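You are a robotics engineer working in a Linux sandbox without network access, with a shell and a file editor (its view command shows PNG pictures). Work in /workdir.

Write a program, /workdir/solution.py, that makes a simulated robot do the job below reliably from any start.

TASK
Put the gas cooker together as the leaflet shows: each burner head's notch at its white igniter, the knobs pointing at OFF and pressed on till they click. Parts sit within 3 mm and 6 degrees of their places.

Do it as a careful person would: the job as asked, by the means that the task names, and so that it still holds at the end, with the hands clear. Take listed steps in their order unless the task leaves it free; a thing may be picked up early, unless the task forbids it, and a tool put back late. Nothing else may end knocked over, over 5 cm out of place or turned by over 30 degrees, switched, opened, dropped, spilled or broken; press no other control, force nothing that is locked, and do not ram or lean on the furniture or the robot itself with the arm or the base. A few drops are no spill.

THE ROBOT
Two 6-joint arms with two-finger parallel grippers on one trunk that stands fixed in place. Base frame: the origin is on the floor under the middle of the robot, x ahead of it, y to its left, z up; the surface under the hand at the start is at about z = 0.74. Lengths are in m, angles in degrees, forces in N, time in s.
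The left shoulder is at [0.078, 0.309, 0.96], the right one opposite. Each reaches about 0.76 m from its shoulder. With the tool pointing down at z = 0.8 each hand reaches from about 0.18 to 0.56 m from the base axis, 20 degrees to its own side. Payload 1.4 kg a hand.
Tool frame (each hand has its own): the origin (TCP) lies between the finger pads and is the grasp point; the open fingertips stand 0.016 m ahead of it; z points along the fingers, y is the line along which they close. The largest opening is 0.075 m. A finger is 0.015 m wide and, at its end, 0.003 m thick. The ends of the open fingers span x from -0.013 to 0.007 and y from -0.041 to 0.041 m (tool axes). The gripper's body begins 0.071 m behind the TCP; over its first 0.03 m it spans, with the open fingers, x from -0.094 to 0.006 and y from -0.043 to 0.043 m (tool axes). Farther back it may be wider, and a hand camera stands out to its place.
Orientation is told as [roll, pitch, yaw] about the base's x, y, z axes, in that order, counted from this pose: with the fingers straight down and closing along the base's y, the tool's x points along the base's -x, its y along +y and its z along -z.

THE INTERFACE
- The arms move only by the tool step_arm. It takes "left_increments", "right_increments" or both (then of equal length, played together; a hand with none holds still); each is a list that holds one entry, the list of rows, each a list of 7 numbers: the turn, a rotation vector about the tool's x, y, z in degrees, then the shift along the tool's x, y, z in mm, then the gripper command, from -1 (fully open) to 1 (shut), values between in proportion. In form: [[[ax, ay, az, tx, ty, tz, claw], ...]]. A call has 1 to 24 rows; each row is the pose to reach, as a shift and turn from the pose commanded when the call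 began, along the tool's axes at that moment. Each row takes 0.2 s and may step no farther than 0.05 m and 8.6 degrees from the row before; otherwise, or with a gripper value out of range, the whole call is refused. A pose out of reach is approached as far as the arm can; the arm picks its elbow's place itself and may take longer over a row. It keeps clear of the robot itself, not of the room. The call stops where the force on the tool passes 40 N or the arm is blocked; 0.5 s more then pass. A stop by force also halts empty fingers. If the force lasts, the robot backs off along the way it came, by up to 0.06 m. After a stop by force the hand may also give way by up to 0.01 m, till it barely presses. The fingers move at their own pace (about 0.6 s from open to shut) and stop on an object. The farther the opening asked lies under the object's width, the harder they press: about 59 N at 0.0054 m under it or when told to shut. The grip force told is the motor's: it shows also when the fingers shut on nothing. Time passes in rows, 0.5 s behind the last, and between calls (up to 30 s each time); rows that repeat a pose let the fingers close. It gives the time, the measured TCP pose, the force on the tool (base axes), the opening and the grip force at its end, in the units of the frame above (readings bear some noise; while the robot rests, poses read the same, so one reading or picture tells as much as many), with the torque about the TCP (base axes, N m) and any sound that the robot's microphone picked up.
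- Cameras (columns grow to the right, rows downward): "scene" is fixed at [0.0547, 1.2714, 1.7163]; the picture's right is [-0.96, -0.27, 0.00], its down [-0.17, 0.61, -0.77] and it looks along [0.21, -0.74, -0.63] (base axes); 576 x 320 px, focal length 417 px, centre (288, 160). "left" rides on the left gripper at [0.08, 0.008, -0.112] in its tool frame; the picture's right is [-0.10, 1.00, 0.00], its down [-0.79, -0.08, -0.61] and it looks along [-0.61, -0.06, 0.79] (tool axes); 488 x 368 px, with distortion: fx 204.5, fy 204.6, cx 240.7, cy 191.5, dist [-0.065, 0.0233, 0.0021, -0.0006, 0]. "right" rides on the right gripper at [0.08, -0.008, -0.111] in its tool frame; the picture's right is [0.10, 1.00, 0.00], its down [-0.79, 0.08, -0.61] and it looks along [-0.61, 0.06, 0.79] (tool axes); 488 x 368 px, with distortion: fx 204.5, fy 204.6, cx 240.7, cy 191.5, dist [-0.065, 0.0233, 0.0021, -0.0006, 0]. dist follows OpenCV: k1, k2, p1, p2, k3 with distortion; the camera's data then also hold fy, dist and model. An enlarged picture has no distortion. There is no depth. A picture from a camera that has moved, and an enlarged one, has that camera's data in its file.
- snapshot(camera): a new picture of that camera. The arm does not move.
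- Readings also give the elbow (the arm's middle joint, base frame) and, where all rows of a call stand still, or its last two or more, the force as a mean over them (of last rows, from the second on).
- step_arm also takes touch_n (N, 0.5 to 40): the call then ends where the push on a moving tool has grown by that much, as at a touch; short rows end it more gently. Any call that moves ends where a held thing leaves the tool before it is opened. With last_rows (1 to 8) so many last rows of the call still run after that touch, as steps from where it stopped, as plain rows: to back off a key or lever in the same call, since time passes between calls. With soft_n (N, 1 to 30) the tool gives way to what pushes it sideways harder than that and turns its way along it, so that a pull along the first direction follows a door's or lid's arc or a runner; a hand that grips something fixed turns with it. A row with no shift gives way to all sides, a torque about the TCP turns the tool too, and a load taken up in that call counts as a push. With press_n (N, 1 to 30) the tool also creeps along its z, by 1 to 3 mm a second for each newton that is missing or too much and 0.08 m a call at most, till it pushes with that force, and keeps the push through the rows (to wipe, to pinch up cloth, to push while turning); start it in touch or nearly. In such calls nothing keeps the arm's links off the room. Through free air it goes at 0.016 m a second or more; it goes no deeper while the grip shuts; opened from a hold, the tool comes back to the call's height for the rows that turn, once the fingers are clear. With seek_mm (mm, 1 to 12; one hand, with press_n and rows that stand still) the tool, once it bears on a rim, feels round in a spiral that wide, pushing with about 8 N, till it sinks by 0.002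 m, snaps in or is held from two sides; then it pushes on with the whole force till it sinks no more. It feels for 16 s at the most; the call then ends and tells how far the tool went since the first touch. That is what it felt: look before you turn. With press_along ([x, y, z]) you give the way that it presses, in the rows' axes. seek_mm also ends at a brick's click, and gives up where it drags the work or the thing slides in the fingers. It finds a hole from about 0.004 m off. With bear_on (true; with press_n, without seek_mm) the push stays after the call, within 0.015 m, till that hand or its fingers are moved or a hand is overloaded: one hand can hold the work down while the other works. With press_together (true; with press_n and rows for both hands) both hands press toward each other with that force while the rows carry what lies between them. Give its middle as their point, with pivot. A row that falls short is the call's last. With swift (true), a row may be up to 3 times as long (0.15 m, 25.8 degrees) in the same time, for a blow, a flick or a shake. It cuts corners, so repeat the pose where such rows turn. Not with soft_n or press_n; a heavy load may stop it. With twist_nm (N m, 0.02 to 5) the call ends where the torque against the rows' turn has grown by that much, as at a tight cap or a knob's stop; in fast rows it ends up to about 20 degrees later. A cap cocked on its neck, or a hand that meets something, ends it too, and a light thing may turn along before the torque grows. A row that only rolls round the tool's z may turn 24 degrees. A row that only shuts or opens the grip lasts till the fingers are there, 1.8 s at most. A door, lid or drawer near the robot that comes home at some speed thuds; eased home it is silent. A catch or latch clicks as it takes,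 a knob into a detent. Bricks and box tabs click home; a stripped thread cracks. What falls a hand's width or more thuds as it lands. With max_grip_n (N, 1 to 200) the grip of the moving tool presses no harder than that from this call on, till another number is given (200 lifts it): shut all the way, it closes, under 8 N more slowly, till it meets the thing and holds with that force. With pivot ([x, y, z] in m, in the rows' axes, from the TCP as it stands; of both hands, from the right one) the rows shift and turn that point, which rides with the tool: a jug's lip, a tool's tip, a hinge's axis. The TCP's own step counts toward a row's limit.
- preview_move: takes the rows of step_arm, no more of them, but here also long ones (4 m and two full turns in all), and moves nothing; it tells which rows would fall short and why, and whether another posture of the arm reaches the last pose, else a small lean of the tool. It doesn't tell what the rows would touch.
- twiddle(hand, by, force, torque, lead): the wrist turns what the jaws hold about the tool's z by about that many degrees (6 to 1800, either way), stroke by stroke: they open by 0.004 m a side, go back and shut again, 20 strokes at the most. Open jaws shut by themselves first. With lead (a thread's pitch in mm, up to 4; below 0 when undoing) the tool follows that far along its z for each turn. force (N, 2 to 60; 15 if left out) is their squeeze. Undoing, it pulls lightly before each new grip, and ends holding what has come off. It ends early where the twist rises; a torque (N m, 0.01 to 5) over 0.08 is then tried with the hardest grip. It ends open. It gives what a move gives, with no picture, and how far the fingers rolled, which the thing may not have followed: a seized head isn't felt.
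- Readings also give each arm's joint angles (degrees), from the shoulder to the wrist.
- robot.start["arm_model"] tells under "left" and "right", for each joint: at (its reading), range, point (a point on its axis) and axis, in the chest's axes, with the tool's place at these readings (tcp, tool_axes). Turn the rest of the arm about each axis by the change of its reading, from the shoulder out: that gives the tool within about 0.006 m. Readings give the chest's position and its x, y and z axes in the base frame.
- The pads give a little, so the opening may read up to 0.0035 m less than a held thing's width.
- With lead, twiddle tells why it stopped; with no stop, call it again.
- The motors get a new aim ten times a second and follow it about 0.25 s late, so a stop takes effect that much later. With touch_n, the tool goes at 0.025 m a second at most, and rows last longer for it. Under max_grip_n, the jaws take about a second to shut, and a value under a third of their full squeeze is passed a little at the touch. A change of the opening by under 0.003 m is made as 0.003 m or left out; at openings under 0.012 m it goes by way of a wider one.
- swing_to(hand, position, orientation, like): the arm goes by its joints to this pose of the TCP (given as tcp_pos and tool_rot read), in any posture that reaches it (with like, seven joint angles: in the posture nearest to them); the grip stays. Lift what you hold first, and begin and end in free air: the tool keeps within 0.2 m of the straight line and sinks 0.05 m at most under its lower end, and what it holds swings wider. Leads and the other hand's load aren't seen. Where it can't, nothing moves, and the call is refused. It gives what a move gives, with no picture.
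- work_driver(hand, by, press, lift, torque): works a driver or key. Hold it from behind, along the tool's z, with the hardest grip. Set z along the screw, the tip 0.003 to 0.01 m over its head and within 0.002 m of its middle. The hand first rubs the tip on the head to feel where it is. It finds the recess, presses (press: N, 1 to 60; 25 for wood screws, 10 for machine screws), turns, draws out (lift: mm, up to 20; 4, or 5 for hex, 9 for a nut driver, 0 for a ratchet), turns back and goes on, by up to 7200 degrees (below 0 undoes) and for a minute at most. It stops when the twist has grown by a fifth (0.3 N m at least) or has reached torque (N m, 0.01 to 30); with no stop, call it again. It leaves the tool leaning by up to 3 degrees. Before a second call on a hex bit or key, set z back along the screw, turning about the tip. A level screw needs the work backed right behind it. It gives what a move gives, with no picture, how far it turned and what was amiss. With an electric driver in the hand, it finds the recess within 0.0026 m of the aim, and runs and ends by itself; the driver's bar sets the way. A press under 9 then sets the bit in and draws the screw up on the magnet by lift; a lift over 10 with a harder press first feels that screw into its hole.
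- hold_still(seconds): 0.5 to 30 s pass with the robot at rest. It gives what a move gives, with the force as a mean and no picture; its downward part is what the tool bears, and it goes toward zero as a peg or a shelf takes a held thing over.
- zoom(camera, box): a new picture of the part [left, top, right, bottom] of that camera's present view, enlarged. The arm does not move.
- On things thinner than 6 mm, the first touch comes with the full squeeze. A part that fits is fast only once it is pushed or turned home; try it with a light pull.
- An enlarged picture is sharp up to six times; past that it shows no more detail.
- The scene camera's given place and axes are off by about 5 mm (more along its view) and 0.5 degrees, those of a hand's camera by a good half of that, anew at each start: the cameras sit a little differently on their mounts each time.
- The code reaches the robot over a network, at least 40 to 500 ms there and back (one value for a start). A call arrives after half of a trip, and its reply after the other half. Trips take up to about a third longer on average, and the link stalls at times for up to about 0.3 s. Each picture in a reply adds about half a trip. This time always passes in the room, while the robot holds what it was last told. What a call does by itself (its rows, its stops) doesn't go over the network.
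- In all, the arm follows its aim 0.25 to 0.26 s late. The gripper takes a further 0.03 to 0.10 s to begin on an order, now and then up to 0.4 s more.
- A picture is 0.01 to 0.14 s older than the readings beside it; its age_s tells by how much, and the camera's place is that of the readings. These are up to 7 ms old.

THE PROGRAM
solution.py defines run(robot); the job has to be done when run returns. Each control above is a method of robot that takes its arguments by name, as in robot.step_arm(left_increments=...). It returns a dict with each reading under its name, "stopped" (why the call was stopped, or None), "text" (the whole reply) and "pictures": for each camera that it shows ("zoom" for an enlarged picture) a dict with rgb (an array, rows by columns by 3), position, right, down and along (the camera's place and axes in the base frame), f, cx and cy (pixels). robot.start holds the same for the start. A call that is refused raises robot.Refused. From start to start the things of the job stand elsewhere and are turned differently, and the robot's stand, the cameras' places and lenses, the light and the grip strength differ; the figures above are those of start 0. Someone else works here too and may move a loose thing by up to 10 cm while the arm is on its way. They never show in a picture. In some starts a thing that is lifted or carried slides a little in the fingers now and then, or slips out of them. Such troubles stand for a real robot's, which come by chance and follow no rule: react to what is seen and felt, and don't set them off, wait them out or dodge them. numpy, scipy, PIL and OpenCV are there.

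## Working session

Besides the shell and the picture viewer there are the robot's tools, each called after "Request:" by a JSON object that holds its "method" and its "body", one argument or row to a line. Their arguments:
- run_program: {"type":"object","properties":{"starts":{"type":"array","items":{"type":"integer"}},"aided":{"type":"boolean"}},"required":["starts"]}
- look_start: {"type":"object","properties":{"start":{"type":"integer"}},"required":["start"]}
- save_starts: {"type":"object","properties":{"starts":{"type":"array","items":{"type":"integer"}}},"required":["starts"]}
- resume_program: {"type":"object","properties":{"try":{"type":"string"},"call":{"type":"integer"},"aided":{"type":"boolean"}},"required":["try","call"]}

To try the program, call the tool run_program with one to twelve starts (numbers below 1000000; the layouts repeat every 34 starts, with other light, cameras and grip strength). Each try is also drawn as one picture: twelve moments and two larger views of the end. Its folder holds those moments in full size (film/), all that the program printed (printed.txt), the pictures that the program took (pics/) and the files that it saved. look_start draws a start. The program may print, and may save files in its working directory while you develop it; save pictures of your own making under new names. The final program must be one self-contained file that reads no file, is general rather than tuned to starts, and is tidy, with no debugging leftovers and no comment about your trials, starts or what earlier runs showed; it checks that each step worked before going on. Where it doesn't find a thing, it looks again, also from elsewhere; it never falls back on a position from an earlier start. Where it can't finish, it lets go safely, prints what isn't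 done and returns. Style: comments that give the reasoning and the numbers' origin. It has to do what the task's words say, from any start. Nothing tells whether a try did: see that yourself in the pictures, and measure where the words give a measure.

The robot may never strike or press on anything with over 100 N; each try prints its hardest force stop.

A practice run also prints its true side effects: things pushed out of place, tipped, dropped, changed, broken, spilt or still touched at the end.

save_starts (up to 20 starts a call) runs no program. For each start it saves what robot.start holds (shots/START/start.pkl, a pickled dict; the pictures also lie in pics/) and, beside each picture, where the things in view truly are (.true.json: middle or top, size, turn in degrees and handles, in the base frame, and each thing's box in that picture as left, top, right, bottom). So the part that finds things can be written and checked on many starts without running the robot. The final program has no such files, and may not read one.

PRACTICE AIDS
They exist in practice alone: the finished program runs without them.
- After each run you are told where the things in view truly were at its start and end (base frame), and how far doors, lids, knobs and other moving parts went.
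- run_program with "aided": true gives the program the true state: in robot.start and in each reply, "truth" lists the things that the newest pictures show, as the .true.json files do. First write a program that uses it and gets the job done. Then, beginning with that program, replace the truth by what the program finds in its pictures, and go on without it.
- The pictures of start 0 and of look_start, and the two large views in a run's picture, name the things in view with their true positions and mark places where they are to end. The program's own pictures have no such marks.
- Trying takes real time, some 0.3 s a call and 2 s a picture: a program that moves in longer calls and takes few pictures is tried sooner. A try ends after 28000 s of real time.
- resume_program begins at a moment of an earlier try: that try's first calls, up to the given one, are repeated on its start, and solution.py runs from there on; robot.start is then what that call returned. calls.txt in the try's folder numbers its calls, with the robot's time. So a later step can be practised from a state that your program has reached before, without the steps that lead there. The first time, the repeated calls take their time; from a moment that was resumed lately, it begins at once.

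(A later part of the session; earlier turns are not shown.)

```bash
cd /workdir && cat src/g_plan.py src/h_eyes.py
```

```text
# ---------------------------------------------------------------- choosing hand, grasp and way

class Plan:
    """Take the part with this arm and grasp to `seat` on the cooker, to `spot` on the table, or else set it right."""

    def __init__(self, cost, arm=None, grasp=None, seat=None, spot=None):
        self.cost, self.arm, self.grasp, self.seat, self.spot = cost, arm, grasp, seat, spot


def strain(q):
    """What a posture costs: little in mid range, about 1 where a joint nears its end."""
    _, _, elbow, pitch, yaw, roll = q / DEG
    return (max(0, (52 - elbow) / 14) ** 2 + 0.5 * max(0, (abs(pitch) - 72) / 12) ** 2
            + (yaw / 70) ** 2 + 0.5 * (roll / 100) ** 4)


def reach_costs(world, arm, part, options, rise=0.0):
    """What it costs to bring the hand to the part, for each (grasp, pose of the part) at one place.

    The cost is infinite where the arm does not reach, the hand does not fit, or it cannot `rise` from there."""
    costs, ways = np.full(len(options), np.inf), {}
    for i, (grasp, place) in enumerate(options):
        way = grasp.tool(place), grasp.tool(place, 0.03)
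        postures = [arm.joints(way[0], 2 * DEG)]
        if postures[0] is not None:
            postures += [arm.joints(T, 2 * DEG) for T in (way[1], raised(way[0], rise))]
        if all(q is not None for q in postures):
            ways[i] = way
            costs[i] = grasp.cost + max(map(strain, postures)) + sum(
                3 for T in arm.shunned if (np.abs(between(T, way[0])) < [0.02] * 3 + [13 * DEG] * 3).all())
    if not ways:
        return costs
    body = carried(place, part.kind.points)
    middle, tools = body.mean(0), np.array(list(ways.values()))
    # Where the part itself lies in the room left for the leaflet, the leaflet is not on that side.
    near = [(shape, back) for shape, back in world.obstacles(but=[part])
            if (0.03 if shape is LEAFLET else -1) < shape.gaps(carried(back, [middle]))[0] < 0.3]
    hand = hand_points(grasp.opening)
    points = np.einsum("nwij,pj->nwpi", tools[..., :3, :3], hand) + tools[..., None, :3, 3]
    over_table = (points[..., 2] - TABLE + 0.012 * (hand[:, 2] > -0.02)).min((1, 2))
    points[..., 2] = np.maximum(points[..., 2], body[:, 2].min() + 0.012)   # tips may brush what it lies on
    gaps = np.minimum(clearance(points, near).min(1), over_table)
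    extra = np.where(gaps < 2.5 * MM, np.inf, 2 * np.maximum(0, 1.5 - gaps / (8 * MM)) ** 2)
    eyes = (tools @ arm.mount[:, 3]).mean(1)[:, None, :3]
    sight = clearance(middle + (eyes - middle) * np.linspace(0.3, 1, 20)[:, None], near)
    extra += 1.5 * np.clip(1 - sight / 0.015, 0, 1.5) ** 2          # something may hide the part from the camera
    parked = np.linalg.norm(tools[:, 0, :2, 3] - world.parking(world.other(arm))[:2, 3], axis=1)
    costs[list(ways)] += extra + np.maximum(0, (0.27 - parked) / 0.07) ** 2
    return costs


def grasp_costs(world, arm, part, place, turns=(0,), rise=0.0, taking=False):
    """The cost of each heading and grasp of the part at `place`."""
    costs = np.full((HEADINGS, len(part.kind.grasps)), np.inf)
    if np.linalg.norm(place[:3, 3] - arm.foot) < 0.85:
        for v, grasp in enumerate(part.kind.grasps):
            steps = list({(k + t) % HEADINGS for k in grasp.steps for t in turns})
            swing = grasp.swing if taking else np.eye(4)
            costs[steps, v] = reach_costs(world, arm, part, [(grasp, place @ TURNS[k] @ swing) for k in steps], rise)
    return costs


def free_spots(world, part, movers, fitters):
    """Some free places on the table that lie well for an arm that has the part and one that can put it on."""
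    spots = grid(0.7, 0.02) + (0.4, 0.15, TABLE)
    spots = spots[(spots[:, :2] @ world.ground[:, :2].T + world.ground[:, 2]).max(1) < -part.kind.radius]
    room = np.full(len(spots), 0.05)
    for shape, back in world.obstacles(but=[part]):
        if shape is not BODY:
            room = np.minimum(room, shape.gaps(carried(back, spots + 8 * MM * UP)) - part.kind.radius)
    for other in world.parts:
        if other is not part and other.seat is None:
            distance = np.linalg.norm(spots - other.place[:3, 3], axis=1)
            room = np.minimum(room, distance - other.kind.radius - part.kind.radius)

    def stretch(arms):                                  # an arm works best 0.3 to 0.42 m from its foot
        return np.min([np.maximum(0, np.abs(np.linalg.norm((spots - a.foot)[:, :2], axis=1) - 0.36) - 0.06)
                       for a in arms], axis=0)

    score = (stretch(movers) + stretch(fitters) + 2 * np.maximum(0, 0.28 - spots[:, 0]) - 2 * room
             + 0.1 * np.linalg.norm(spots - part.place[:3, 3], axis=1))
    score[room < 12 * MM] = np.inf
    chosen = []
    while len(chosen) < 6 and np.isfinite(score.min()):
        chosen.append(spots[np.argmin(score)])
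        score[np.linalg.norm(spots - chosen[-1], axis=1) < 0.05] = np.inf
    return chosen


def landing(world, arm, part, grasp, spots):
    """Cost and pose of the part when it is set down on one of the spots, as upright as the hand can turn it."""
    kind, best = part.kind, (np.inf, None)
    for tilt in sorted(np.arange(-96, 97, 6), key=abs) if kind.rim else [0]:
        lying = kind.lying(turn(tilt * DEG * grasp.place[:3, 1]))
        cost = abs(tilt) / 12 + 2 * (tilt != 0)
        if cost < best[0] and tilt_of(lying @ grasp.place) > 115 * DEG:
            for spot in spots:
                places = [pose(position=spot) @ Z @ lying for Z in TURNS]
                costs = cost + reach_costs(world, arm, part, [(grasp, place) for place in places])
                best = min(best, (costs.min(), places[np.argmin(costs)]), key=lambda option: option[0])
    return best


def righting_plan(world, part):
    """Span a tumbled part across its level diameter, so that leaning the hand the other way turns it back.

    The table lets the hand lean by about 100 degrees in all; what lies upside down may need two goes."""
    kind, place = part.kind, part.place
    middle = carried(place, kind.rim * UP)
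    depth = min(6 * MM, middle[2] - carried(place, kind.points)[:, 2].min() - 2.5 * MM)
    span, opening = kind.grasps[-1].span, min(OPEN, kind.grasps[-1].opening + 6 * MM)
    best = Plan(np.inf)
    for arm in world.arms:
        spots = free_spots(world, part, [arm], [arm])[:3]
        for lean in range(-42, 55, 8):
            for side in (-1, 1):                        # the camera on one side of the part's axis or the other
                grasps = []
                for Z in TURNS:
                    T = inverse(place) @ shifted(Z @ pinch(lean), middle - depth * UP)
                    if abs(T[2, 1]) < math.sin(11 * DEG) and side * Z[:3, 0] @ place[:3, 2] >= 0:
                        grasps.append(Grasp(T, None, 0.3 * (lean / 30) ** 2 + 30 * T[2, 1] ** 2, span, opening))
                costs = reach_costs(world, arm, part, [(grasp, place) for grasp in grasps])
                if costs.min(initial=np.inf) < best.cost:
                    grasp = grasps[np.argmin(costs)]
                    cost = costs.min() + landing(world, arm, part, grasp, spots)[0] - grasp.cost
                    best = min(best, Plan(cost, arm, grasp), key=lambda plan: plan.cost)
    return best


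def clearing_plan(world, part):
    """Take a part that lies on the cooker, or leans on something, to a free place on the table."""
    best = Plan(np.inf)
    for arm in world.arms:
        spots = free_spots(world, part, [arm], [arm])[:3]
        costs = grasp_costs(world, arm, part, part.place, taking=True)
        for v, step in enumerate(costs.argmin(0)):
            if costs[step, v] < best.cost:
                grasp = part.kind.grasps[v].turned(step)
                cost = costs[step, v] + landing(world, arm, part, grasp, spots)[0] - grasp.cost
                best = min(best, Plan(cost, arm, grasp), key=lambda plan: plan.cost)
    return best


def make_plan(world, part, seat):
    """The cheapest way to bring the part to its seat, if need be by way of the table."""
    kind = part.kind
    if kind.rim and tilt_of(part.place) > 10 * DEG:
        return righting_plan(world, part)
    if seat is None:
        return clearing_plan(world, part)
    take, give, best = {}, {}, Plan(np.inf)
    for arm in world.arms:
        take[arm] = grasp_costs(world, arm, part, part.place, taking=True)
        costs = grasp_costs(world, arm, part, world.cooker @ seat, kind.turns, kind.entry + 0.01)
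        give[arm] = np.array([np.roll(costs, -t, 0) for t in kind.turns])
        total = take[arm] + give[arm]
        t, step, v = np.unravel_index(np.argmin(total), total.shape)
        if total[t, step, v] < best.cost:
            best = Plan(total[t, step, v], arm, kind.grasps[v].turned(step), seat=seat @ TURNS[kind.turns[t]])
    detour = 2.0                                        # what putting it down on the way costs
    least_take, least_give = (min(costs.min() for costs in table.values()) for table in (take, give))
    if best.cost <= least_take + detour + least_give:
        return best
    movers = [arm for arm in world.arms if np.isfinite(take[arm].min())]
    fitters = [arm for arm in world.arms if give[arm].min() < least_give + 0.5]
    for spot in free_spots(world, part, movers, fitters):
        there = {arm: grasp_costs(world, arm, part, pose(position=spot), ANY) for arm in {*movers, *fitters}}
        for yaw in ANY:
            onward = min((np.roll(there[arm], -yaw, 0) + give[arm]).min() for arm in fitters)
            for arm in movers:
                total = take[arm] + np.roll(there[arm], -yaw, 0) + onward + detour
                step, v = np.unravel_index(np.argmin(total), total.shape)
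                if total[step, v] < best.cost:
                    best = Plan(total[step, v], arm, kind.grasps[v].turned(step), spot=pose(position=spot) @ TURNS[yaw])
    return best


def find_way(world, arm, goal):
    """Joint angles from here to the goal: up, across as low as is safe, and down."""
    start = arm.tool
    end, points, safe = arm.joints_near(goal), hand_points(max(arm.width, arm.opening)), 18 * MM
    if arm.load:                                        # a wide part droops more, and may tip in the fingers
        points = np.vstack([points, carried(arm.load.held, arm.load.kind.points)])
        safe += 0.28 * arm.load.kind.radius

    def gap(postures, obstacle):
        return clearance(np.array([carried(arm.tool_at(q), points) for q in postures]), [obstacle]).min()

    def climb(T, height):
        return [arm.joints_near(raised(T, z)) for z in np.arange(height - T[2, 3], 1e-4, -0.02)[::-1]]

    # The room left for walls and leaflet is generous: a way may go as far into it as its ends do.
    obstacles = world.obstacles() + [(TABLE_TOP, np.eye(4))]
    allowed = [max(0, safe - gap([arm.q, end], o)) if o[0] in (world.walls, LEAFLET) else 0 for o in obstacles]
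    ways = []
    for height in np.arange(min(start[2, 3], goal[2, 3]), 1.05, 0.015):
        up, down = [arm.q] + climb(start, height), climb(goal, height)[::-1] + [end]
        count = 2 + int(np.abs(down[0] - up[-1]).max() / (2.5 * DEG))
        across = list(np.linspace(up[-1], down[0], count))
        ways.append((min(gap(across, o) + a for o, a in zip(obstacles, allowed)), up[1:] + across[1:] + down[1:]))
        if ways[-1][0] > safe - MM:
            break
    least, way = max(ways, key=lambda w: w[0])
    if least < 3 * MM:
        raise Trouble("no clear way")
    return way


def rest(world, arm):
    T = world.parking(arm)
    if np.linalg.norm(arm.tool[:3, 3] - T[:3, 3]) > 0.04:
        arm.follow(find_way(world, arm, T), 0.25)


def travel(world, arm, goal):
    rest(world, world.other(arm))
    arm.follow(find_way(world, arm, goal), 0.15 if arm.load else 0.25)


# ---------------------------------------------------------------- looking

GOOD = 0.45             # share of an outline that has to lie on edges; a wrong match gets about 0.3


def levelled(T):
    return flat(*T[:3, 3], yaw_of(T))


class Eyes:
    """Finds things.  Poses come back in the room as the looking arm reckons it, so that its own
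    errors drop out of the short move that follows."""

    def __init__(self, robot, world):
        self.robot, self.world = robot, world

    def face(self, arm, target, height=HIGH_UP, swivel=0.0):
        """Bring the target into the part of the picture that the fingers leave free."""
        out, options = target - arm.foot, []
        for aside in np.arange(-40, 41, 10) * DEG:
            heading = math.atan2(out[1], out[0]) + aside
            across = turn_z(heading)[:, 1]
            for lean in np.arange(-16, 60, 4) * DEG:
                R = hand_down(heading + swivel, lean)
                sight, eye = R @ turn_y(-16 * DEG) @ UP, R @ arm.mount[:3, 3]
                distance = (target[2] - height - eye[2]) / sight[2]
                T = pose(R, target - (out @ across) * across - distance * sight - eye)
                q, askew = arm.joints(T, 2 * DEG), abs(out @ across) / distance
                if q is not None and askew < 0.7:
                    options.append((strain(q) + (lean + 0.2) ** 2 + 2 * askew ** 2, T))
        obstacles = self.world.obstacles()
        for _, T in sorted(options, key=lambda option: option[0]):
            if clearance(carried(T, hand_points(OPEN)), obstacles) > 0.02:
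                arm.opening = OPEN
                return travel(self.world, arm, T)
        raise Trouble("no place to look from")

    def set_mount(self, arm):
        """The fingers' outlines tell where the camera really sits; it is given to 3 mm and 0.3 degrees."""
        fingers, told = [(finger_edges(arm.width), np.eye(4))], inverse(arm.mount)
        views = [arm.picture()]
        for side in (-1, 1):
            views.append(arm.picture(carried(arm.tool, [(0, side * arm.width / 2, z) for z in (-0.02, 0.016)]), 0.012))
        doubt = [3 * MM] * 3 + [0.3 * DEG] * 3
        rough = fit(views[:1], fingers, told, told, doubt, (), (12, 10, 8, 6, 4, 3, 2, 2))
        seen = fit(views, fingers, rough.place, told, doubt)
        if seen.quality > 0.6:
            arm.mount = inverse(seen.place)
        return seen.quality > 0.6

    # ------------------------------------------------------------ the cooker

    def scan_for_cooker(self, view, eye, middle, tilt, blockers=()):
        members = self.world.assembly()
        seen = search([view], members, inverse(eye) @ flat(*middle[:2], HOB), [0.05, 0.05, 0.01, tilt, tilt, 0.1],
                      blockers, 0.25, np.arange(0, 360, 5) * DEG, 10)
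        other_way = search([view], members, seen.place @ flat(0, 0, 0, math.pi),
                           [0.02, 0.02, 0.01, tilt, tilt, 0.05], blockers, 0.03)
        return max(seen, other_way, key=lambda s: s.quality)

    def find_cooker(self):
        """The scene camera hints where to look; a hand's camera has to confirm it."""
        world = self.world
        scene = View(self.robot.snapshot(camera="scene")["pictures"]["scene"])
        hint = scene.told @ self.scan_for_cooker(scene, scene.told, (0.5, 0.05), 1 * DEG).place
        for target in [hint[:3, 3]] + [np.array([x, y, HOB]) for x in (0.5, 0.4, 0.62) for y in (0.2, 0, -0.2, 0.4)]:
            arm = world.nearest_arm(target)
            try:
                self.face(arm, target)
            except Trouble:
                continue
            seen = self.scan_for_cooker(arm.picture(), arm.eye, target, 4 * DEG, world.blockers(arm))
            if seen.quality > GOOD:
                world.put_cooker(arm.eye @ seen.place)
                world.learn(arm, seen)
                return
        raise Stuck("the cooker is not to be seen")

    def see_cooker(self, arm, close_ups=(), but=None):
        """The cooker's pose, told by its own edges and those of the parts that are on it."""
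        world = self.world
        views = [arm.picture(), *close_ups]
        prior, angle = inverse(arm.eye) @ world.cooker, world.doubt(arm)
        shift = 2 * MM + angle * np.linalg.norm(prior[:3, 3])
        doubt = [shift] * 3 + [angle] * 3
        loose = [(p.kind.shape, world.where(p)) for p in world.parts if p.held is None and (p.seat is None or p is but)]
        blockers, members = world.blockers(arm, loose), world.assembly(but)
        seen = search(views[:1], members, prior, doubt, blockers, 2.5 * shift, (0, -1.5 * angle, 1.5 * angle), 3)
        if seen.quality < GOOD:
            moved = search(views[:1], members, prior, doubt, blockers, 0.11, np.arange(-30, 31, 3) * DEG, 6)
            if moved.quality > GOOD:
                seen = moved
                if np.linalg.norm(between(prior, seen.place)[:3]) > 4 * shift:
                    world.put_cooker(arm.eye @ seen.place)
            elif seen.quality < 0.35:                   # a grazing view shows less, but it is where it was
                raise Trouble("the cooker is not seen clearly")
        if close_ups:
            seen = fit(views, members, seen.place, seen.place, doubt, blockers)
        world.learn(arm, seen)
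        return arm.eye @ seen.place

    # ------------------------------------------------------------ the parts

    def missing(self):
        return [kind for kind in KINDS if sum(p.kind is kind for p in self.world.parts) < WANTED.count(kind)]

    def look_for_new(self, arm, points, margin=0.0):
        """A picture round the points; once all parts were found, without the edges of the known things."""
        world, angle = self.world, self.world.doubt(arm)
        view = arm.picture(points, margin)
        if world.ground is not None:
            groups = [(world.assembly(), world.cooker)] + [(p.kind.members, p.place) for p in world.loose()]
            sightings = [search([view], members, inverse(arm.eye) @ T, [5 * MM] * 3 + [angle] * 3,
                                world.blockers(arm), 0.01) for members, T in groups]
            for (members, _), seen in zip(groups, sightings):
                if seen.quality > 0.3:
                    view.strike(members, seen.place)
        return view

    def candidates(self, arm, target, least):
        """Places round the target where the outline of a missing part seems to lie, the likeliest first.

        At first the parts stand on the table; one that has fallen may lie anyhow, also on the cooker.
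        Each place comes with the poses that match best there."""
        world, fallen = self.world, self.world.ground is not None
        view = self.look_for_new(arm, target + grid(0.12, 0.06))
        back, slack, found = inverse(arm.eye), 3 + fallen, []
        for kind in self.missing():
            attitudes = kind.attitudes() if fallen else [np.eye(4)]
            for level in (TABLE, HOB + 0.003, HOB + 0.025) if fallen else (TABLE,):
                middle = np.r_[target[:2], level]
                T = back @ pose(position=middle)
                shifts = grid(0.22, slack * np.linalg.norm(T[:3, 3]) / view.focal[0])
                shifts = shifts[view.inside(view.project(carried(T, shifts)))
                                & (world.over_cooker(middle + shifts) == (level > TABLE))]
                for p in () if fallen else world.parts:
                    distance = np.linalg.norm((middle + shifts - p.place[:3, 3])[:, :2], axis=1)
                    shifts = shifts[distance > 0.8 * (p.kind.radius + kind.radius)]
                if not len(shifts):
                    continue
                outlines = [view.outline([(kind.shape, lying)], T, (), 3 + 60 * kind.radius) for lying in attitudes]
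                scores = np.array([view.scores(rows[rows[:, 7] == 0], T, shifts, slack) for rows in outlines])
                while scores.max() > least:
                    score, best = scores.max(), shifts[scores.max(0).argmax()]
                    close = np.linalg.norm(shifts - best, axis=1) < kind.radius
                    ranks = np.argsort(-scores[:, close].max(1))[:6 * fallen]
                    poses = [shifted(attitudes[k], middle + shifts[close][scores[k, close].argmax()]) for k in ranks]
                    found.append((score, kind, middle + best, poses))
                    scores[:, close] = 0
        return sorted(found, key=lambda c: -c[0])

    def identify(self, arm, guess, where, poses):
        """Look closely at a candidate and add the part that it proves to be."""
        world, angle, back = self.world, self.world.doubt(arm), inverse(arm.eye)
        view = self.look_for_new(arm, where + guess.points, 0.025)
        blockers = world.blockers(arm, world.things())
        trials = [(kind, pose(position=where), [0.01, 0.01, 3 * MM, angle, angle, 0.1], 3)
                  for kind in KINDS if 0.6 < kind.radius / guess.radius < 1.7]
        trials += [(guess, T, [8 * MM] * 3 + [10 * DEG] * 3, 1) for T in poses]
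        sightings = [(kind, locate(view, kind, back @ T, doubt, blockers, 0.018, False, tries))
                     for kind, T, doubt, tries in trials]
        # A plain outline also fits a richer one, so the length of what matches decides.
        kind, seen = max(sightings, key=lambda s: s[1].length * (s[1].quality - 0.5))
        if seen.quality > 0.63 and kind in self.missing():
            part = Part(kind, arm.eye @ seen.place)
            self.settle(arm, part, seen)
            world.parts.append(part)
            world.widen(carried(part.place, kind.points))

    def survey(self, near):
        """Look over the table and the cooker, beginning `near` a point, till no part is missing."""
        world = self.world
        targets = [np.array([x, y, TABLE]) for x in (0.28, 0.48, 0.68) for y in (-0.25, 0.03, 0.31, 0.59)]
        if world.ground is None:
            targets.sort(key=lambda t: np.linalg.norm(t - near) + world.over_cooker(t))
        else:
            targets = sorted([near, *targets], key=lambda t: np.linalg.norm((t - near)[:2]))
            targets = [np.array([*t[:2], HOB if world.over_cooker(t) else TABLE]) for t in targets]
        for swivel, shift, least in ((0, 0, 0.13), (0.4, (0.07, 0.1, 0), 0.08), (-0.4, (-0.07, -0.1, 0), 0.08)):
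            for target in targets:
                arm, tried = world.nearest_arm(target + shift), []
                try:
                    self.face(arm, target + shift, swivel=swivel)
                except Trouble:
                    continue
                known = len(world.parts)
                for _, kind, where, poses in self.candidates(arm, target + shift, least):
                    taken = [(p.place[:3, 3], 0.8 * (p.kind.radius + kind.radius)) for p in world.parts[known:]]
                    taken += [(at, 0.02) for other, at in tried if 0.6 < kind.radius / other.radius < 1.7]
                    if len(tried) < 10 and kind in self.missing() and all(
                            np.linalg.norm(where - at) > room for at, room in taken):
                        tried.append((kind, where))
                        self.identify(arm, kind, where, poses)
                if not self.missing():
                    return
        raise Stuck("these parts are not to be seen: " + ", ".join(kind.name for kind in self.missing()))

    def settle(self, arm, part, seen):
        """Note a loose part's place.  One that lies flat on the table also corrects the arm's errors."""
        T = arm.eye @ seen.place
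        part.place = T
        if tilt_of(T) < 5 * DEG and abs(T[2, 3] - TABLE) < 0.012:
            self.world.learn(arm, seen, flat(*T[:2, 3], TABLE, yaw_of(T)))
            T = levelled(arm.eye @ seen.place)
            part.place = flat(*T[:2, 3], TABLE, yaw_of(T))
        return T

    def see_part(self, arm, part, reach):
        """The pose of a loose part that lies within `reach` of where it is expected; else None."""
        world, kind, angle = self.world, part.kind, self.world.doubt(arm)
        view = arm.picture(carried(part.place, kind.points), reach)
        standing = part.place[2, 3] == TABLE
        doubt = [reach, reach, 2.5 * MM, angle, angle, 0.1] if standing else [6 * MM] * 3 + [4 * DEG] * 3
        seen = locate(view, kind, inverse(arm.eye) @ part.place, doubt,
                      world.blockers(arm, world.things(but=[part])), reach)
        if seen.quality < 0.5 or (standing and seen.key_missed):
            return None
        return self.settle(arm, part, seen)

    def see_load(self, arm):
        """Measure how the part sits in the fingers; gives the picture."""
        world, part = self.world, arm.load
        view = arm.picture(carried(arm.tool @ part.held, part.kind.points), 0.012)
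        posts = [thing for thing in world.things() if thing[0] is SUPPORT.shape]
        seen = locate(view, part.kind, inverse(arm.mount) @ part.held, [3 * MM] * 3 + [5 * DEG] * 3,
                      world.blockers(arm, posts)[:-1], 0.008)
        if seen.quality < GOOD:
            raise Trouble(f"the {part.kind.name} is not seen in the fingers")
        part.held = arm.mount @ seen.place
        return view

    def see_seated(self, arm, part):
        """Where a part that should be on its seat is, in the cooker's frame; None if it is not near there."""
        world, kind = self.world, part.kind
        view = arm.picture(carried(world.where(part), kind.points), 0.012)
        cooker = inverse(arm.eye) @ self.see_cooker(arm, [view], but=part)
        others = [(shape, cooker @ T, -0.3 * MM) for shape, T in world.assembly(but=part)]
        seen = locate(view, kind, cooker @ part.seat, [3 * MM, 3 * MM, 4 * MM] + [7 * DEG] * 3,
                      world.blockers(arm) + others, 0.008)
        if seen.quality < GOOD or (kind.folds and seen.keyed < 0.3):
            return None
        # Distance is told by size alone, to some 3 mm; within that the part is taken to be at its seat's height.
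        found = inverse(cooker) @ seen.place
        sight = cooker[:3, :3].T @ seen.place[:3, 3] / np.linalg.norm(seen.place[:3, 3])
        return shifted(found, sight * np.clip((kind.seated - found[2, 3]) / sight[2], -3 * MM, 3 * MM))
```

```bash
cd /workdir && cat harness.py && cat o.sh c.sh tmp/sub.py dev_solution.py && ls runs 2>/dev/null | tail -5; ls
```

```text
"""Dev-only: logs every fit with an overlay picture."""
import sys,pickle,time,inspect,os
sys.path[:0]=['/workdir','/workdir/tmp']
import main
from main import *
np.set_printoptions(precision=2,suppress=True,linewidth=200)
NAMES={'burner tray':TRAY,'large burner head':LARGE_HEAD,'small burner head':SMALL_HEAD,'brass flame ring':RING,'large burner cap':LARGE_CAP,'small burner cap':SMALL_CAP,'pan support':SUPPORT,'control knob':KNOB}
LOG=[];N=[0];LAST=[None]
def v6(x): return '[%.1f %.1f %.1f|%.1f %.1f %.1f]'%(*(x[:3]/MM),*(x[3:]/DEG))
_init=View.__init__
def init(self,p): _init(self,p);self.pic={k:v for k,v in p.items()}
View.__init__=init
def overlay(view,members,T,blockers,name):
    im=cv2.resize(np.ascontiguousarray(view.pic['rgb'][...,::-1]),None,fx=1,fy=1)
    rows=view.outline(members,T,blockers,6)
    if len(rows):
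        _,px,nm,_=view.across(rows,T);o,s=view.edges(px,nm,2)
        for p,oo,ss in zip(px,o,s): im[int(p[1]+.5),int(p[0]+.5)]=(0,255,0) if ss>.25 and abs(oo)<1 else (0,0,255)
    cv2.putText(im,name,(3,12),0,.45,(0,255,255),1)
    os.makedirs('ov',exist_ok=True);cv2.imwrite('ov/%s.png'%name.split()[0],im)
depth=[0]
def wrap(fn,name):
    def f(*a,**k):
        depth[0]+=1
        try: s=fn(*a,**k)
        finally: depth[0]-=1
        if depth[0]==0:
            b=inspect.signature(fn).bind(*a,**k);b.apply_defaults();A=b.arguments
            views=A.get('views') or [A['view']];members=A.get('members') or A['kind'].members
            who=sys._getframe(1).f_code.co_name;N[0]+=1
            tag='%03d_%s %s q%.2f k%.2f'%(N[0],who,A['kind'].name if 'kind' in A else '',s.quality,s.keyed)
            if not (who=='see_cooker' and name=='search' and s.quality>.55) and who not in QUIET: print('    ',tag,v6(between(A['prior'],s.place)))
            overlay(views[-1],members,s.place,A['blockers'],tag)
            LOG.append(dict(n=N[0],who=who,kind=A['kind'].name if 'kind' in A else None,pics=[v.pic for v in views],place=s.place,prior=A['prior'],members=members,blockers=A['blockers'],quality=s.quality,keyed=s.keyed,cov=s.covariance,doubt=A['doubt'],
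               arms=[dict(q=a.q.copy(),play=a.play,mount=a.mount,eye=a.eye,width=a.width) for a in LAST[0].arms] if LAST[0] else None,cooker=LAST[0].cooker))
        return s
    return f
QUIET=set()
for n in('fit','search','locate'): setattr(main,n,wrap(getattr(main,n),n))
_w=World.__init__
def winit(self,robot): _w(self,robot);LAST[0]=self
World.__init__=winit
_note=Arm.note
def note(self,reply):
    _note(self,reply)
    t=reply.get('text','')
    extra=[l for l in t.split('\n') if l and not l.startswith(('time:','left_','right_','chest'))]
    if hasattr(self,'lens') and (reply.get('stopped') or 'out of reach' in t or 'leant' in t or any(w in t.lower() for w in('click','thud','crack','sound','heard'))): print('    !!',reply.get('time'),reply.get('stopped'),[e[:200] for e in extra])
Arm.note=note
_send=Arm.send
def send(self,aims,**k):
    r=_send(self,aims,**k);lag=(aims[-1]-self.q)/DEG
    if np.abs(lag).max()>2.2 and not k: print('    lag',lag,'q',self.q/DEG,[l[:300] for l in self.reply['text'].split('\n') if l and not l.startswith(('time:','left_','right_','chest'))])
    return r
Arm.send=send
MOVES=[]
_follow=Arm.follow
def follow(self,path,speed=.15,free=True):
    q0=self.q.copy() ;lag=self.lag.copy();_follow(self,path,speed,free)
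    MOVES.append(dict(arm=self.name,q0=q0,path=np.array(path),aim=self.aim,q=self.q.copy(),play=self.play,lag=lag,free=free,load=self.load.kind.name if self.load else None,speed=speed,n=N[0]))
Arm.follow=follow
def truth_parts(world,robot):
    T=robot.start['truth']
    world.parts=[Part(NAMES[t['name']],flat(*t['centre'][:2],TABLE,t['yaw']*DEG+NAMES[t['name']].yaw)) for t in T if t['name'] in NAMES]
    world.note_ground()
def compare(world,robot):
    T=[t for t in robot.start.get('truth',[]) if t['name'] in NAMES]
    o=[]
    for p in world.parts:
        c=[t for t in T if NAMES[t['name']] is p.kind]
        if c:
            t=min(c,key=lambda t:np.linalg.norm(p.place[:2,3]-t['centre'][:2]));d=(p.place[:2,3]-t['centre'][:2])/MM
            o.append('%s %.0f,%.0f'%(p.kind.name,*d)+(' %.0f'%(((yaw_of(p.place)-p.kind.yaw)/DEG-t['yaw']+180/p.kind.folds)%(360/p.kind.folds)-180/p.kind.folds) if p.kind.folds else ''))
    print('SURVEY',len(world.parts),'; '.join(o))
CASES=[];TRUTH=[None];PIC=[None]
def freeze(world):
    return dict(state=world.state.copy(),cov=world.covariance.copy(),sides=list(world.sides),ground=world.ground,parts=[(q.kind.name,q.place,q.seat,q.held,q.home) for q in world.parts],
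        arms=[dict(q=a.q.copy(),play=a.play,mount=a.mount,width=a.width,opening=a.opening) for a in world.arms])
def true_of(kinds):
    return ['%s %s t%.0f'%(NAMES[t['name']].name,t['centre'],t.get('tilt',-1)) for t in TRUTH[0] or [] if NAMES.get(t['name']) in kinds]
_pic=Arm.picture
def pic(self,*a,**k):
    v=_pic(self,*a,**k);PIC[0]=v.pic;return v
Arm.picture=pic
_cand=Eyes.candidates
def cand(self,arm,target,least):
    fr=freeze(self.world);t0=time.process_time();r=_cand(self,arm,target,least)
    if self.world.ground is not None:
        CASES.append(dict(what='cand',world=fr,arm=arm.name,args=(target,least),pic=PIC[0],truth=TRUTH[0],n=N[0]))
        print('  tile',arm.name,target,' '.join('%s:%.2f@%.2f,%.2f,%.2f'%(c[1].name.replace(' ','_'),c[0],*c[2]) for c in r[:4]),len(r),'cpu %.0f'%(time.process_time()-t0),'TRUE',true_of(self.missing()))
    return r
Eyes.candidates=cand
_id=Eyes.identify
def ident(self,arm,guess,where,poses):
    n=len(LOG);m=len(self.world.parts);fr=freeze(self.world);_id(self,arm,guess,where,poses);new=self.world.parts[-1] if len(self.world.parts)>m else None
    if self.world.ground is not None:
        CASES.append(dict(what='id',world=fr,arm=arm.name,args=(guess.name,where,poses),pic=PIC[0],truth=TRUTH[0],n=n+1))
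        ls=sorted([l for l in LOG[n:] if l['kind']],key=lambda l:-l['quality'])[:3]
        print('    id',guess.name,where,' '.join('%d %s:%.2f/%.2f/t%.0f'%(l['n'],l['kind'].replace(' ','_'),l['quality'],l['keyed'],tilt_of(arm.eye@l['place'])/DEG) for l in ls),'->',
              '%s %s tilt %.0f'%(new.kind.name,carried(new.place,new.kind.height/2*UP).round(3).tolist(),tilt_of(new.place)/DEG) if new else None)
Eyes.identify=ident
QUIET.update({'set_mount','scan_for_cooker','identify','<dictcomp>','<listcomp>','look_for_new'})
U=np.array([MM]*3+[DEG]*3);SEAT=[None];PLANS=[]
def around(cls,name,before=None,after=None):
    fn=getattr(cls,name)
    def f(*a,**k):
        if before: before(*a,**k)
        r=fn(*a,**k)
        if after: after(r,*a,**k)
        return r
    setattr(cls,name,f)
def now(): return max(a.reply['time'] for a in LAST[0].arms)
def plan_after(p,w,part,seat):
    PLANS.append(dict(world=freeze(w),part=w.parts.index(part),seat=seat));pickle.dump(PLANS,open('plans.pkl','wb'))
    if p.arm is None: return print(part.kind.name,'NO PLAN')
    print(part.kind.name,p.arm.name,'cost %.1f lean %.0f span %.0f swing %.0f'%(p.cost,math.acos(-p.grasp.tool(part.place)[2,2])/DEG,p.grasp.span/MM,yaw_of(p.grasp.swing)/DEG),'from',part.place[:3,3].round(3).tolist(),'tilt %.0f'%(tilt_of(part.place)/DEG),'via %s'%p.spot[:2,3] if p.spot is not None else 'ASIDE' if p.seat is None else '','t=%.0f'%now())
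around(main,'make_plan',after=plan_after)
def pick_after(r,job,part,arm,g):
    print('   held',v6(between(inverse(g.place),part.held)),'width %.1f'%(arm.width/MM)) if r else print('   NOT THERE')
around(Job,'pick',after=pick_after)
around(Arm,'hold',before=lambda a,p: p and print('   at',v6(between(p.grasp.place,inverse(p.held)))))
around(Arm,'may_go',after=lambda r,*a: print('   may_go',r))
around(Job,'put_on',before=lambda j,a,s: SEAT.__setitem__(0,s))
around(Arm,'hold',before=lambda a,p: p is None and print('   release',a.load.kind.name,a.load.place[:3,3].round(3).tolist(),'tilt %.0f'%(tilt_of(a.load.place)/DEG),'lean %.0f'%(math.acos(-a.tool[2,2])/DEG)) if p is None and (a.load.seat is None) else None)
around(Job,'put_down',before=lambda j,a,s=None: SEAT.__setitem__(0,None))
around(Job,'inspect',before=lambda j: print('INSPECT t=%.0f'%now()))
DROP=dict(p=0.0);DROPPED=set();RNG=[None]
_travel=main.travel
def travel(world,arm,goal):
    # practice only: let the part go on the way, to get parts that lie anyhow
    part=arm.load
    if part and SEAT[0] is not None and sys._getframe(1).f_code.co_name=='put_on':
        key=(part.kind.name,round(SEAT[0][0,3],2));rng=RNG[0]
        if key not in DROPPED:
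            DROPPED.add(key)
            if rng.random()<DROP['p']*(1 if part.kind.rim else .6):
                rest(world,world.other(arm));way=find_way(world,arm,goal)
                arm.follow(way[:max(2,int(len(way)*rng.choice([.15,.25,.5,.8,.95])))],.15)
                if part.kind.rim and rng.random()<DROP.get('tilt',.6):
                    with suppress(Trouble):
                        T=raised(arm.tool,.02);lean=math.asin(T[2,0]);a=(rng.uniform(35,75)*DEG)*(-1 if lean<-.3 else 1 if lean>.2 else rng.choice([-1,1]))
                        for k in (1,.7,.4):
                            G=T@pose(turn_y(k*a))
                            if arm.joints(G) is not None and clearance(carried(G,hand_points(OPEN)),world.obstacles()+[(TABLE_TOP,np.eye(4))])>.01:
                                arm.follow([arm.joints(T),arm.joints(G)],.15);break
                print('   TEST DROP',(arm.tool@part.held)[:3,3].round(3).tolist(),'tilt %.0f'%(tilt_of(arm.tool@part.held)/DEG))
                arm.set_fingers(OPEN);arm.follow(arm.line(arm.tool,raised(arm.tool,.01)))
                raise Trouble('test: the held thing left the tool')
    _travel(world,arm,goal)
main.travel=travel
class Spy:
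    def __init__(self,r): self._r=r
    def __getattr__(self,k):
        v=getattr(self._r,k)
        if k not in('zoom','snapshot'): return v
        def f(**a):
            r=v(**a);TRUTH[0]=r.get('truth');return r
        return f
def miss(r,e,arm,*a,**k):
    if arm.load and SEAT[0] is not None: print('   miss',v6(between(r@SEAT[0],arm.tool@arm.load.held)))
around(Eyes,'see_cooker',after=miss)
around(Eyes,'see_seated',after=lambda r,e,a,p: print('   SEATED',p.kind.name,None if r is None else v6(between(p.seat,r))))
around(Arm,'press',before=lambda a,f: print('   press',f))
around(Job,'look_round',after=lambda r,j: (compare(j.world,j.eyes.robot),print('looked t=%.0f'%now())))
def logged(body):
    def run(robot):
        out=open('out.txt','w',buffering=1);old=sys.stdout;sys.stdout=out;t0=time.time()
        RNG[0]=np.random.default_rng(int(abs(sum(robot.start['left_joint angles']))*1000)+DROP.get('seed',0))
        try: body(Spy(robot))
        except BaseException:
            import traceback;traceback.print_exc(file=out);print('EXC',traceback.format_exc()[-300:],file=old)
        finally:
            print('real %.0fs'%(time.time()-t0));sys.stdout=old;print(*[l[:110] for l in open('out.txt').read().split('\n') if re.match(r'Trying anew, as (?!test)|Stopped|Not put|The cooker|real',l)][-6:],sep='\n');pickle.dump(LOG,open('log.pkl','wb'));pickle.dump(MOVES,open('moves.pkl','wb'));pickle.dump(CASES,open('cases.pkl','wb'))
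    return run
#!/bin/bash
# compact view of a run's out.txt
f=$(ls -d /workdir/runs/$1* | head -1)/out.txt
grep -v -E 'see_cooker  q0.(5[5-9]|[6-9])|see_load .* q0.[6-9]|^  File|^    [~^ ]+$' $f | cut -c1-${2:-160}
#!/bin/bash
# one line a stage; $2: grep pattern
./o.sh $1 170 | sed -n '/^looked/,$p' | grep -v -E 'see_cooker  q0.[45-9]|see_part .* q0.[7-9]|see_seated .* q0.[7-9]|may_go True' | sed -E 's/ +/ /g; s/\["(left|right) joints[^]]*\]"?,?\]?//; s/Trying anew, as/TRY/; s/; the commanded.*//; s/a move ended early: //; s/ swing 0//; s/ tilt 0 / /' | paste -sd' ' | sed -E 's/ (((large|small|pan|flame) )?(knob|tray|head|ring|cap|support) (left|right|NO) )/\n\1/g; s/ (INSPECT|tile|Stopped)/\n\1/g; s/miss //g; s/  +/ /g' | grep -E "${2:-.}" | cut -c1-${3:-900}
def sub(f,a,b):
    f='/workdir/src/'+f if '/' not in f else f
    s=open(f).read(); assert s.count(a)==1,(f,a,s.count(a)); open(f,'w').write(s.replace(a,b))
def between_(f,a,b,new):
    """replace from the start of a up to (not including) b"""
    f='/workdir/src/'+f if '/' not in f else f
    s=open(f).read(); assert s.count(a)==1,(f,a,s.count(a)); i=s.index(a); j=s.index(b,i+1) if b else len(s); open(f,'w').write(s[:i]+new+s[j:])
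import sys; sys.path.insert(0,'/workdir')
import harness
run=harness.logged(harness.main.run)
024_start11
025_start11
026_start11
027_start11
028_start11
__pycache__
build.sh
c.sh
dev.py
dev_solution.py
geo.py
harness.py
kin.py
main.py
mont.py
o.sh
pics
runs
shots
solution.py
src
start0
sum.sh
tmp
vis.py
```

```bash
cd /workdir && ls runs | tail -30 | tr '\n' ' '; ./c.sh 023_start5 '^knob' 1500; ./c.sh 023_start11 '^knob' 1800
```

```text
021_start12 021_start13 021_start16 021_start23 021_start24 021_start25 021_start29 021_start4 021_start5 021_start6 021_start8 022_start7 022_start9 023_start11 023_start13 023_start14 023_start18 023_start22 023_start23 023_start25 023_start27 023_start29 023_start30 023_start5 023_start7 024_start11 025_start11 026_start11 027_start11 028_start11 knob left cost 2.4 lean 34 span 34 from [0.368, 0.234, 0.74] t=446 at [1.4 -0.7 -0.7|0.0 0.0 0.4] held [-0.1 -0.2 1.4|-0.0 0.1 0.2] width 33.6 [1.7 -1.1 39.2|-2.1 0.0 -2.0] [-2.9 0.4 17.1|-0.4 0.1 0.3] [-3.2 0.4 12.0|1.4 0.1 -0.6] [-2.5 -0.7 10.5|0.4 0.2 -0.2] [-1.3 0.8 10.7|0.3 -0.1 -0.4] [0.6 -0.8 6.1|-0.1 -0.2 -0.2] [0.1 -1.8 0.8|-0.5 -0.1 -0.2] press 18 press 30 !! 491.1 None 'heard: snap'] SEATED knob [0.4 -0.8 0.0|-0.5 0.5 0.7]
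knob left cost 4.3 lean 0 span 11 from [0.3, 0.156, 0.74] via [0.34 0.05] t=497 at [0.6 -0.6 0.0|-0.2 0.0 0.1] held [0.0 1.3 1.1|0.6 -0.0 0.4] width 11.2 release knob [0.339, 0.049, 0.741] lean 1
knob left cost 2.1 lean 34 span 34 from [0.34, 0.05, 0.74] t=521 at [1.2 1.4 0.0|-0.3 0.1 0.3] held [-0.2 -0.4 1.4|0.7 0.5 -0.7] width 33.5 329_see_cooker q0.39 k0.40 [-0.0 -0.0 -0.0|-0.0 0.0 0.0] [3.3 1.5 40.0|-4.3 0.4 3.5] 333_see_cooker q0.33 k0.46 [-0.1 -0.0 -0.1|-0.0 0.0 0.0] [-3.6 -3.4 17.0|2.2 -1.4 -4.9] 337_see_cooker q0.36 k0.42 [-0.1 -0.1 -0.1|-0.2 0.0 -0.0] [0.8 0.5 10.4|1.4 -1.1 0.2] 341_see_cooker q0.36 k0.43 [-0.1 -0.1 -0.0|-0.2 0.0 -0.0] [-1.0 2.7 11.4|0.1 0.2 -0.2] 345_see_cooker q0.36 k0.63 [-0.0 0.0 -0.0|-0.0 0.0 0.1] [0.3 3.7 12.7|0.8 0.0 -0.6] 349_see_cooker q0.36 k0.60 [0.6 -0.6 -0.1|0.1 0.2 -0.3] [0.2 -1.0 9.1|-2.2 1.2 -0.8] [0.2 -2.0 1.5|-0.8 0.5 -0.6] press 18 press 30 press 30 [0.5 -2.6 1.2|-0.4 0.4 -0.1] 360_see_cooker q0.35 k0.42 [-0.0 -0.2 0.0|-0.2 0.1 -0.1] [0.4 -0.3 9.4|-0.1 -0.4 -0.6] 364_see_cooker q0.34 k0.65 [0.3 -0.2 -0.1|0.0 0.2 -0.2] [-0.4 0.1 12.2|0.3 0.2 -0.8] 368_see_cooker q0.35 k0.39 [-0.3 -0.3 -0.1|-0.4 0.1 -0.1] [0.5 -0.6 7.1|-1.2 0.1 0.3] [0.3 -2.0 1.5|-0.8 0.2 -1.1] press 18 press 30 !! 618.0 None 'heard: snap'] 375_see_cooker q0.35 k0.39 [-0.0 -0.3 0.3|-0.1 -0.1 -0.2] SEATED knob [0.7 -1.0 0.0|-0.2 0.2 -4.0]
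knob left cost 0.9 lean 34 span 34 from [0.632, 0.164, 0.805] ASIDE t=649 at [1.1 -0.2 -1.1|0.1 0.3 -0.0] lag [ 0. -1.8 -1.73 2.43 0. -0.3 ] q [-12.4 56.9 59.3 31.1 0.7 -0.7] held [-0.5 -1.2 -0.4|-0.4 0.2 0.5] width 32.8 !! 664.4 stopped in row 4 (left hand): the held thing left the tool TRY stopped in row 4 (left hand): the held thing left the tool release knob [0.629, 0.16, 0.892] tilt 1 lean 35 
knob NO PLAN
knob left cost 4.9 lean 48 span 34 from [0.372, 0.326, 0.74] t=397 at [-0.6 -1.6 -0.8|0.3 -0.1 0.2] held [0.2 1.3 -0.6|0.4 -0.2 0.5] width 32.8 [-0.6 -1.1 36.4|0.2 0.2 -0.4] [1.5 0.1 15.8|-0.6 0.1 0.8] [-0.6 1.3 15.9|0.1 -0.2 -0.1] [-1.0 0.4 15.9|0.0 0.1 -0.1] [0.7 0.7 15.9|-0.1 -0.6 0.3] [-0.2 0.3 5.9|0.7 0.7 0.7] [-0.6 -1.2 1.9|-1.1 -0.6 -0.3] press 18 press 30 press 30 [2.0 -2.6 3.1|0.6 -7.4 3.1] 298_see_cooker q0.39 k0.33 [0.2 -0.3 0.1|0.1 -0.1 -0.4] [0.3 -1.0 7.3|-0.5 0.6 -0.1] [3.0 -1.5 11.7|0.1 -0.2 1.1] [1.1 -0.3 11.5|0.3 -0.1 -0.1] [1.3 -1.5 9.9|-0.6 0.2 0.6] [1.3 -1.5 9.8|-0.5 -0.0 0.4] [1.3 -1.5 9.8|-0.5 -0.0 0.4] [1.4 -0.2 11.5|0.4 -0.4 0.0] [0.8 -0.3 11.8|0.2 0.0 0.4] [0.0 -0.6 12.4|0.4 -0.1 -0.2] [-3.1 -2.9 12.0|-1.0 0.6 -0.9] [-1.9 -4.9 12.0|-0.8 0.4 0.0] [-1.9 -4.9 12.0|-0.8 0.4 0.1] [2.1 -1.5 9.7|-0.1 -0.4 1.4] [-0.4 0.3 12.5|-0.1 0.0 -0.1] [-0.2 1.0 12.1|-0.0 0.1 0.3] [-1.3 -1.2 12.1|-0.6 0.4 -0.2] [0.0 -1.4 11.4|-0.9 0.1 0.3] [0.1 -1.4 11.3|-0.9 0.0 -3.7] [-1.0 1.7 14.8|-0.2 0.4 -0.7] [0.1 -0.1 16.6|-0.1 0.2 -0.2] [0.2 -0.4 4.8|0.5 -3.2 -0.2] [-0.6 -2.8 1.7|-0.7 -0.7 0.4] press 18 press 30 press 30 [4.2 -6.6 2.0|1.3 -8.0 8.0] [-0.2 0.8 10.1|-1.1 0.3 0.5] [-1.7 -4.4 19.4|-1.1 -0.2 0.2] [-0.0 -1.6 14.1|0.5 -0.1 -0.1] [1.1 -2.4 11.0|0.9 -0.2 0.2] [0.6 -2.4 11.2|-0.8 -0.8 122.0] [0.6 -1.9 11.3|-0.7 -0.9 122.1] TRY out of reach. release knob [0.381,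 0.35, 0.74] tilt 6 lean 53 
knob left cost 7.4 lean 48 span 34 from [0.381, 0.349, 0.74] t=534 at [-1.2 -0.2 0.0|0.0 -0.3 0.1] held [-0.1 1.0 -0.6|0.3 -0.1 0.1] width 32.8 [1.3 -1.4 36.4|0.7 0.8 -1.1] [2.4 0.9 15.5|0.2 -0.9 1.1] [-0.1 1.4 10.7|-0.3 -0.2 -1.1] [0.9 0.0 16.9|0.1 -0.2 1.0] [-0.9 2.0 11.7|0.1 0.1 -1.1] [-0.9 -2.0 10.9|-0.4 0.4 0.1] [-0.9 -1.9 10.9|-0.5 0.0 -0.1] [-0.9 -1.9 10.9|-0.4 -0.0 -0.1] [0.1 -0.1 11.4|0.1 0.1 -0.1] [1.7 0.3 12.7|0.5 -0.6 1.1] [-0.3 -0.1 9.5|-0.2 -0.2 0.4] [-0.1 -0.5 8.1|-0.4 0.5 -1.3] [0.5 -0.6 2.1|-1.4 0.3 0.2] press 18 press 30 press 30 [0.1 -4.8 1.6|-0.5 -7.3 4.6] [0.6 -1.6 9.5|-0.7 0.7 3.2] 534_see_cooker q0.38 k0.31 [0.4 -0.3 0.1|0.1 -0.1 -0.4] [0.2 -0.3 10.6|-0.1 -0.1 -0.2] [-0.7 -0.5 16.6|-0.2 0.2 0.2] [0.0 -2.4 9.1|-0.2 -0.0 -0.3] [0.0 -1.6 9.3|-0.7 -0.7 0.6] [0.1 -0.9 8.4|-1.1 -0.7 0.7] [0.2 0.1 6.9|0.6 0.5 -2.4] [0.4 -1.6 15.1|-0.4 0.1 0.1] [0.1 1.9 12.0|0.2 -0.1 0.1] [-0.9 0.1 11.0|-0.8 0.2 0.2] [-0.6 -1.2 10.6|-0.5 0.2 -0.2] [-0.7 -0.8 10.5|-0.6 0.1 -0.1] [-0.1 1.2 12.8|0.4 0.0 0.1] [0.0 1.1 11.9|0.2 -0.1 -0.0] [-0.1 1.0 12.7|0.2 -0.0 0.0] [-1.8 -1.2 11.7|-1.5 0.3 2.8] [-1.6 -1.7 11.0|-1.2 -0.9 -0.0] [-1.6 -1.6 11.0|-1.1 -1.0 -6.3] [0.9 -4.3 15.3|0.2 0.1 -0.2] [-0.4 -1.2 8.6|-0.7 -0.3 0.2] [0.7 -2.1 15.4|0.3 -0.3 0.1] [-2.2 -2.8 11.3|-0.8 0.5 -0.6] [-0.4 -1.5 7.2|0.1 0.1 -0.2] [-0.5 -4.1 1.6|0.5 0.3 -1.6] press 18 press 30 press 30 [-0.1 -4.9 3.1|0.2 -8.6 0.6] [2.9 4.2 11.4|-1.1 0.2 1.4] [-0.5 1.9 21.6|-0.4 -0.2 0.4] [-0.8 -0.5 10.4|-0.7 0.4 -0.5] [-0.4 -0.1 10.6|-0.6 0.4 0.1] [-0.4 -0.1 10.6|-0.6 0.4 0.1] [0.7 1.9 13.7|2.0 -0.3 0.1] [1.5 0.8 11.4|-1.4 -0.2 0.7] [-3.8 -1.0 22.2|-0.3 -0.1 -1.6] [-0.6 -0.8 9.4|-0.6 0.5 0.7] [-0.2 -1.7 2.2|-0.1 0.3 -0.1] press 18 press 30 press 30 TRY the knob does not go on. release knob [0.382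, 0.35, 0.741] tilt 5 le
knob left cost 10.7 lean 48 span 34 from [0.395, 0.254, 0.74] t=739 at [-0.5 -0.2 0.1|0.2 0.1 -0.0] held [-0.2 1.6 0.7|-0.6 -0.5 0.3] width 32.8 [1.2 0.6 35.4|1.2 0.3 0.0] [2.6 0.3 16.4|0.3 0.0 0.3] [3.0 1.1 11.3|-0.3 -0.0 -0.6] 668_see_cooker q0.37 k0.10 [-0.1 0.1 -0.1|-0.0 -0.0 -0.1] [1.5 -2.0 17.1|-0.2 0.2 1.3] 670_see_cooker q0.34 k0.01 [1.4 -4.5 2.4|-0.2 0.0 -0.6] 671_see_cooker q0.31 k0.09 [-1.6 -5.1 2.7|0.0 -0.3 0.8] TRY the cooker is not seen clearly. release knob [0.401, 0.257, 0.739] tilt 1 lean 48
knob left cost 13.4 lean 48 span 34 from [0.396, 0.257, 0.74] t=781 at [-0.6 0.6 -0.1|-0.3 -0.2 -0.3] held [0.1 0.6 -0.3|-0.0 -0.1 -0.4] width 32.8 [0.3 -0.2 36.7|0.3 0.2 0.0] [0.7 -1.0 17.1|-0.1 -0.3 -0.3] [-0.5 -0.6 16.6|-0.1 0.2 0.2] [-0.2 -0.8 9.2|-2.0 0.2 -2.5] [-0.1 -1.0 8.8|1.1 -0.7 2.0] [-0.1 -1.0 8.8|1.2 -0.7 1.9] 696_see_cooker q0.37 k0.29 [0.2 0.2 0.1|-0.0 0.1 -0.0] [0.4 -0.4 6.8|0.0 -0.3 -0.6] [-0.2 -1.1 13.4|1.0 -0.0 0.6] 702_see_cooker q0.38 k0.08 [0.0 -0.2 -0.6|-0.7 -0.4 -0.3] [-0.0 -0.4 7.9|0.2 0.2 0.0] 705_see_cooker q0.35 k0.28 [0.2 0.2 0.1|0.0 0.0 -0.0] [0.1 -0.5 7.3|-0.9 -0.7 -0.9] [0.7 -1.8 2.1|-0.6 0.3 -1.2] press 18 press 30 !! 830.4 None 'heard: snap'] 711_see_cooker q0.38 k0.22 [-0.1 -0.1 -0.2|-0.2 -0.0 -0.0] SEATED knob [0.3 -1.5 0.0|-0.2 -0.2 -0.4]
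knob NO PLAN
```

```bash
cd /workdir && for d in runs/02[0-3]_*; do n=$(grep -c "left the tool" $d/out.txt); [ $n -gt 0 ] && { echo "== $d"; awk '/ (left|right) cost /{last=$0} /Trying anew.*left the tool/{print "   " substr(last,1,90)} /-> [a-z]/{print "       " substr($0,index($0,"->"),80)}' $d/out.txt | head -12; }; done 2>/dev/null
```

```text
== runs/021_start11
       -> flame ring
       -> large head
       -> small cap
       -> knob
       -> large cap
       -> knob
       -> tray
       -> small head
       -> tray
       -> pan support
       -> pan support
       -> tray
== runs/021_start23
       -> large head
       -> small cap
       -> knob
       -> large cap
       -> small head
       -> knob
       -> tray
       -> tray
       -> flame ring
       -> pan support
       -> pan support
== runs/021_start25
       -> knob
       -> large cap
       -> knob
       -> small head
       -> small cap
       -> flame ring
       -> large head
       -> tray
       -> tray
       -> pan support
       -> pan support
       -> flame ring
== runs/021_start5
       -> knob
       -> small cap
       -> flame ring
       -> large head
       -> knob
       -> small head
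       -> large cap
       -> tray
       -> tray
       -> pan support
       -> pan support
       -> flame ring
== runs/023_start29
   large head left cost 0.4 lean 24 span 57 swing 0 from [0.42, -0.09, 0.74] tilt 0  t=293
       -> large head [0.441, -0.027, 0.772] tilt 64
       -> large head [0.489, -0.025, 0.771] tilt 67
       -> large head [0.555, 0.003, 0.774] tilt 114
== runs/023_start30
   pan support left cost 1.4 lean 42 span 3 swing 0 from [0.691, 0.517, 0.74] tilt 0  t=368
       -> pan support [0.67, 0.512, 0.77] tilt 0
== runs/023_start5
   knob left cost 0.9 lean 34 span 34 swing 0 from [0.632, 0.164, 0.805] tilt 0 ASIDE t=649
       -> knob [0.715, 0.285, 0.761] tilt 133
== runs/023_start7
       -> tray [0.354, 0.707, 0.747] tilt 0
   tray left cost 0.3 lean 42 span 4 swing 0 from [0.354, 0.707, 0.74] tilt 0  t=98
       -> tray [0.336, 0.643, 0.747] tilt 0
   pan support left cost 1.5 lean 42 span 3 swing 0 from [0.652, 0.6, 0.74] tilt 0  t=480
       -> pan support [0.649, 0.589, 0.77] tilt 0
```

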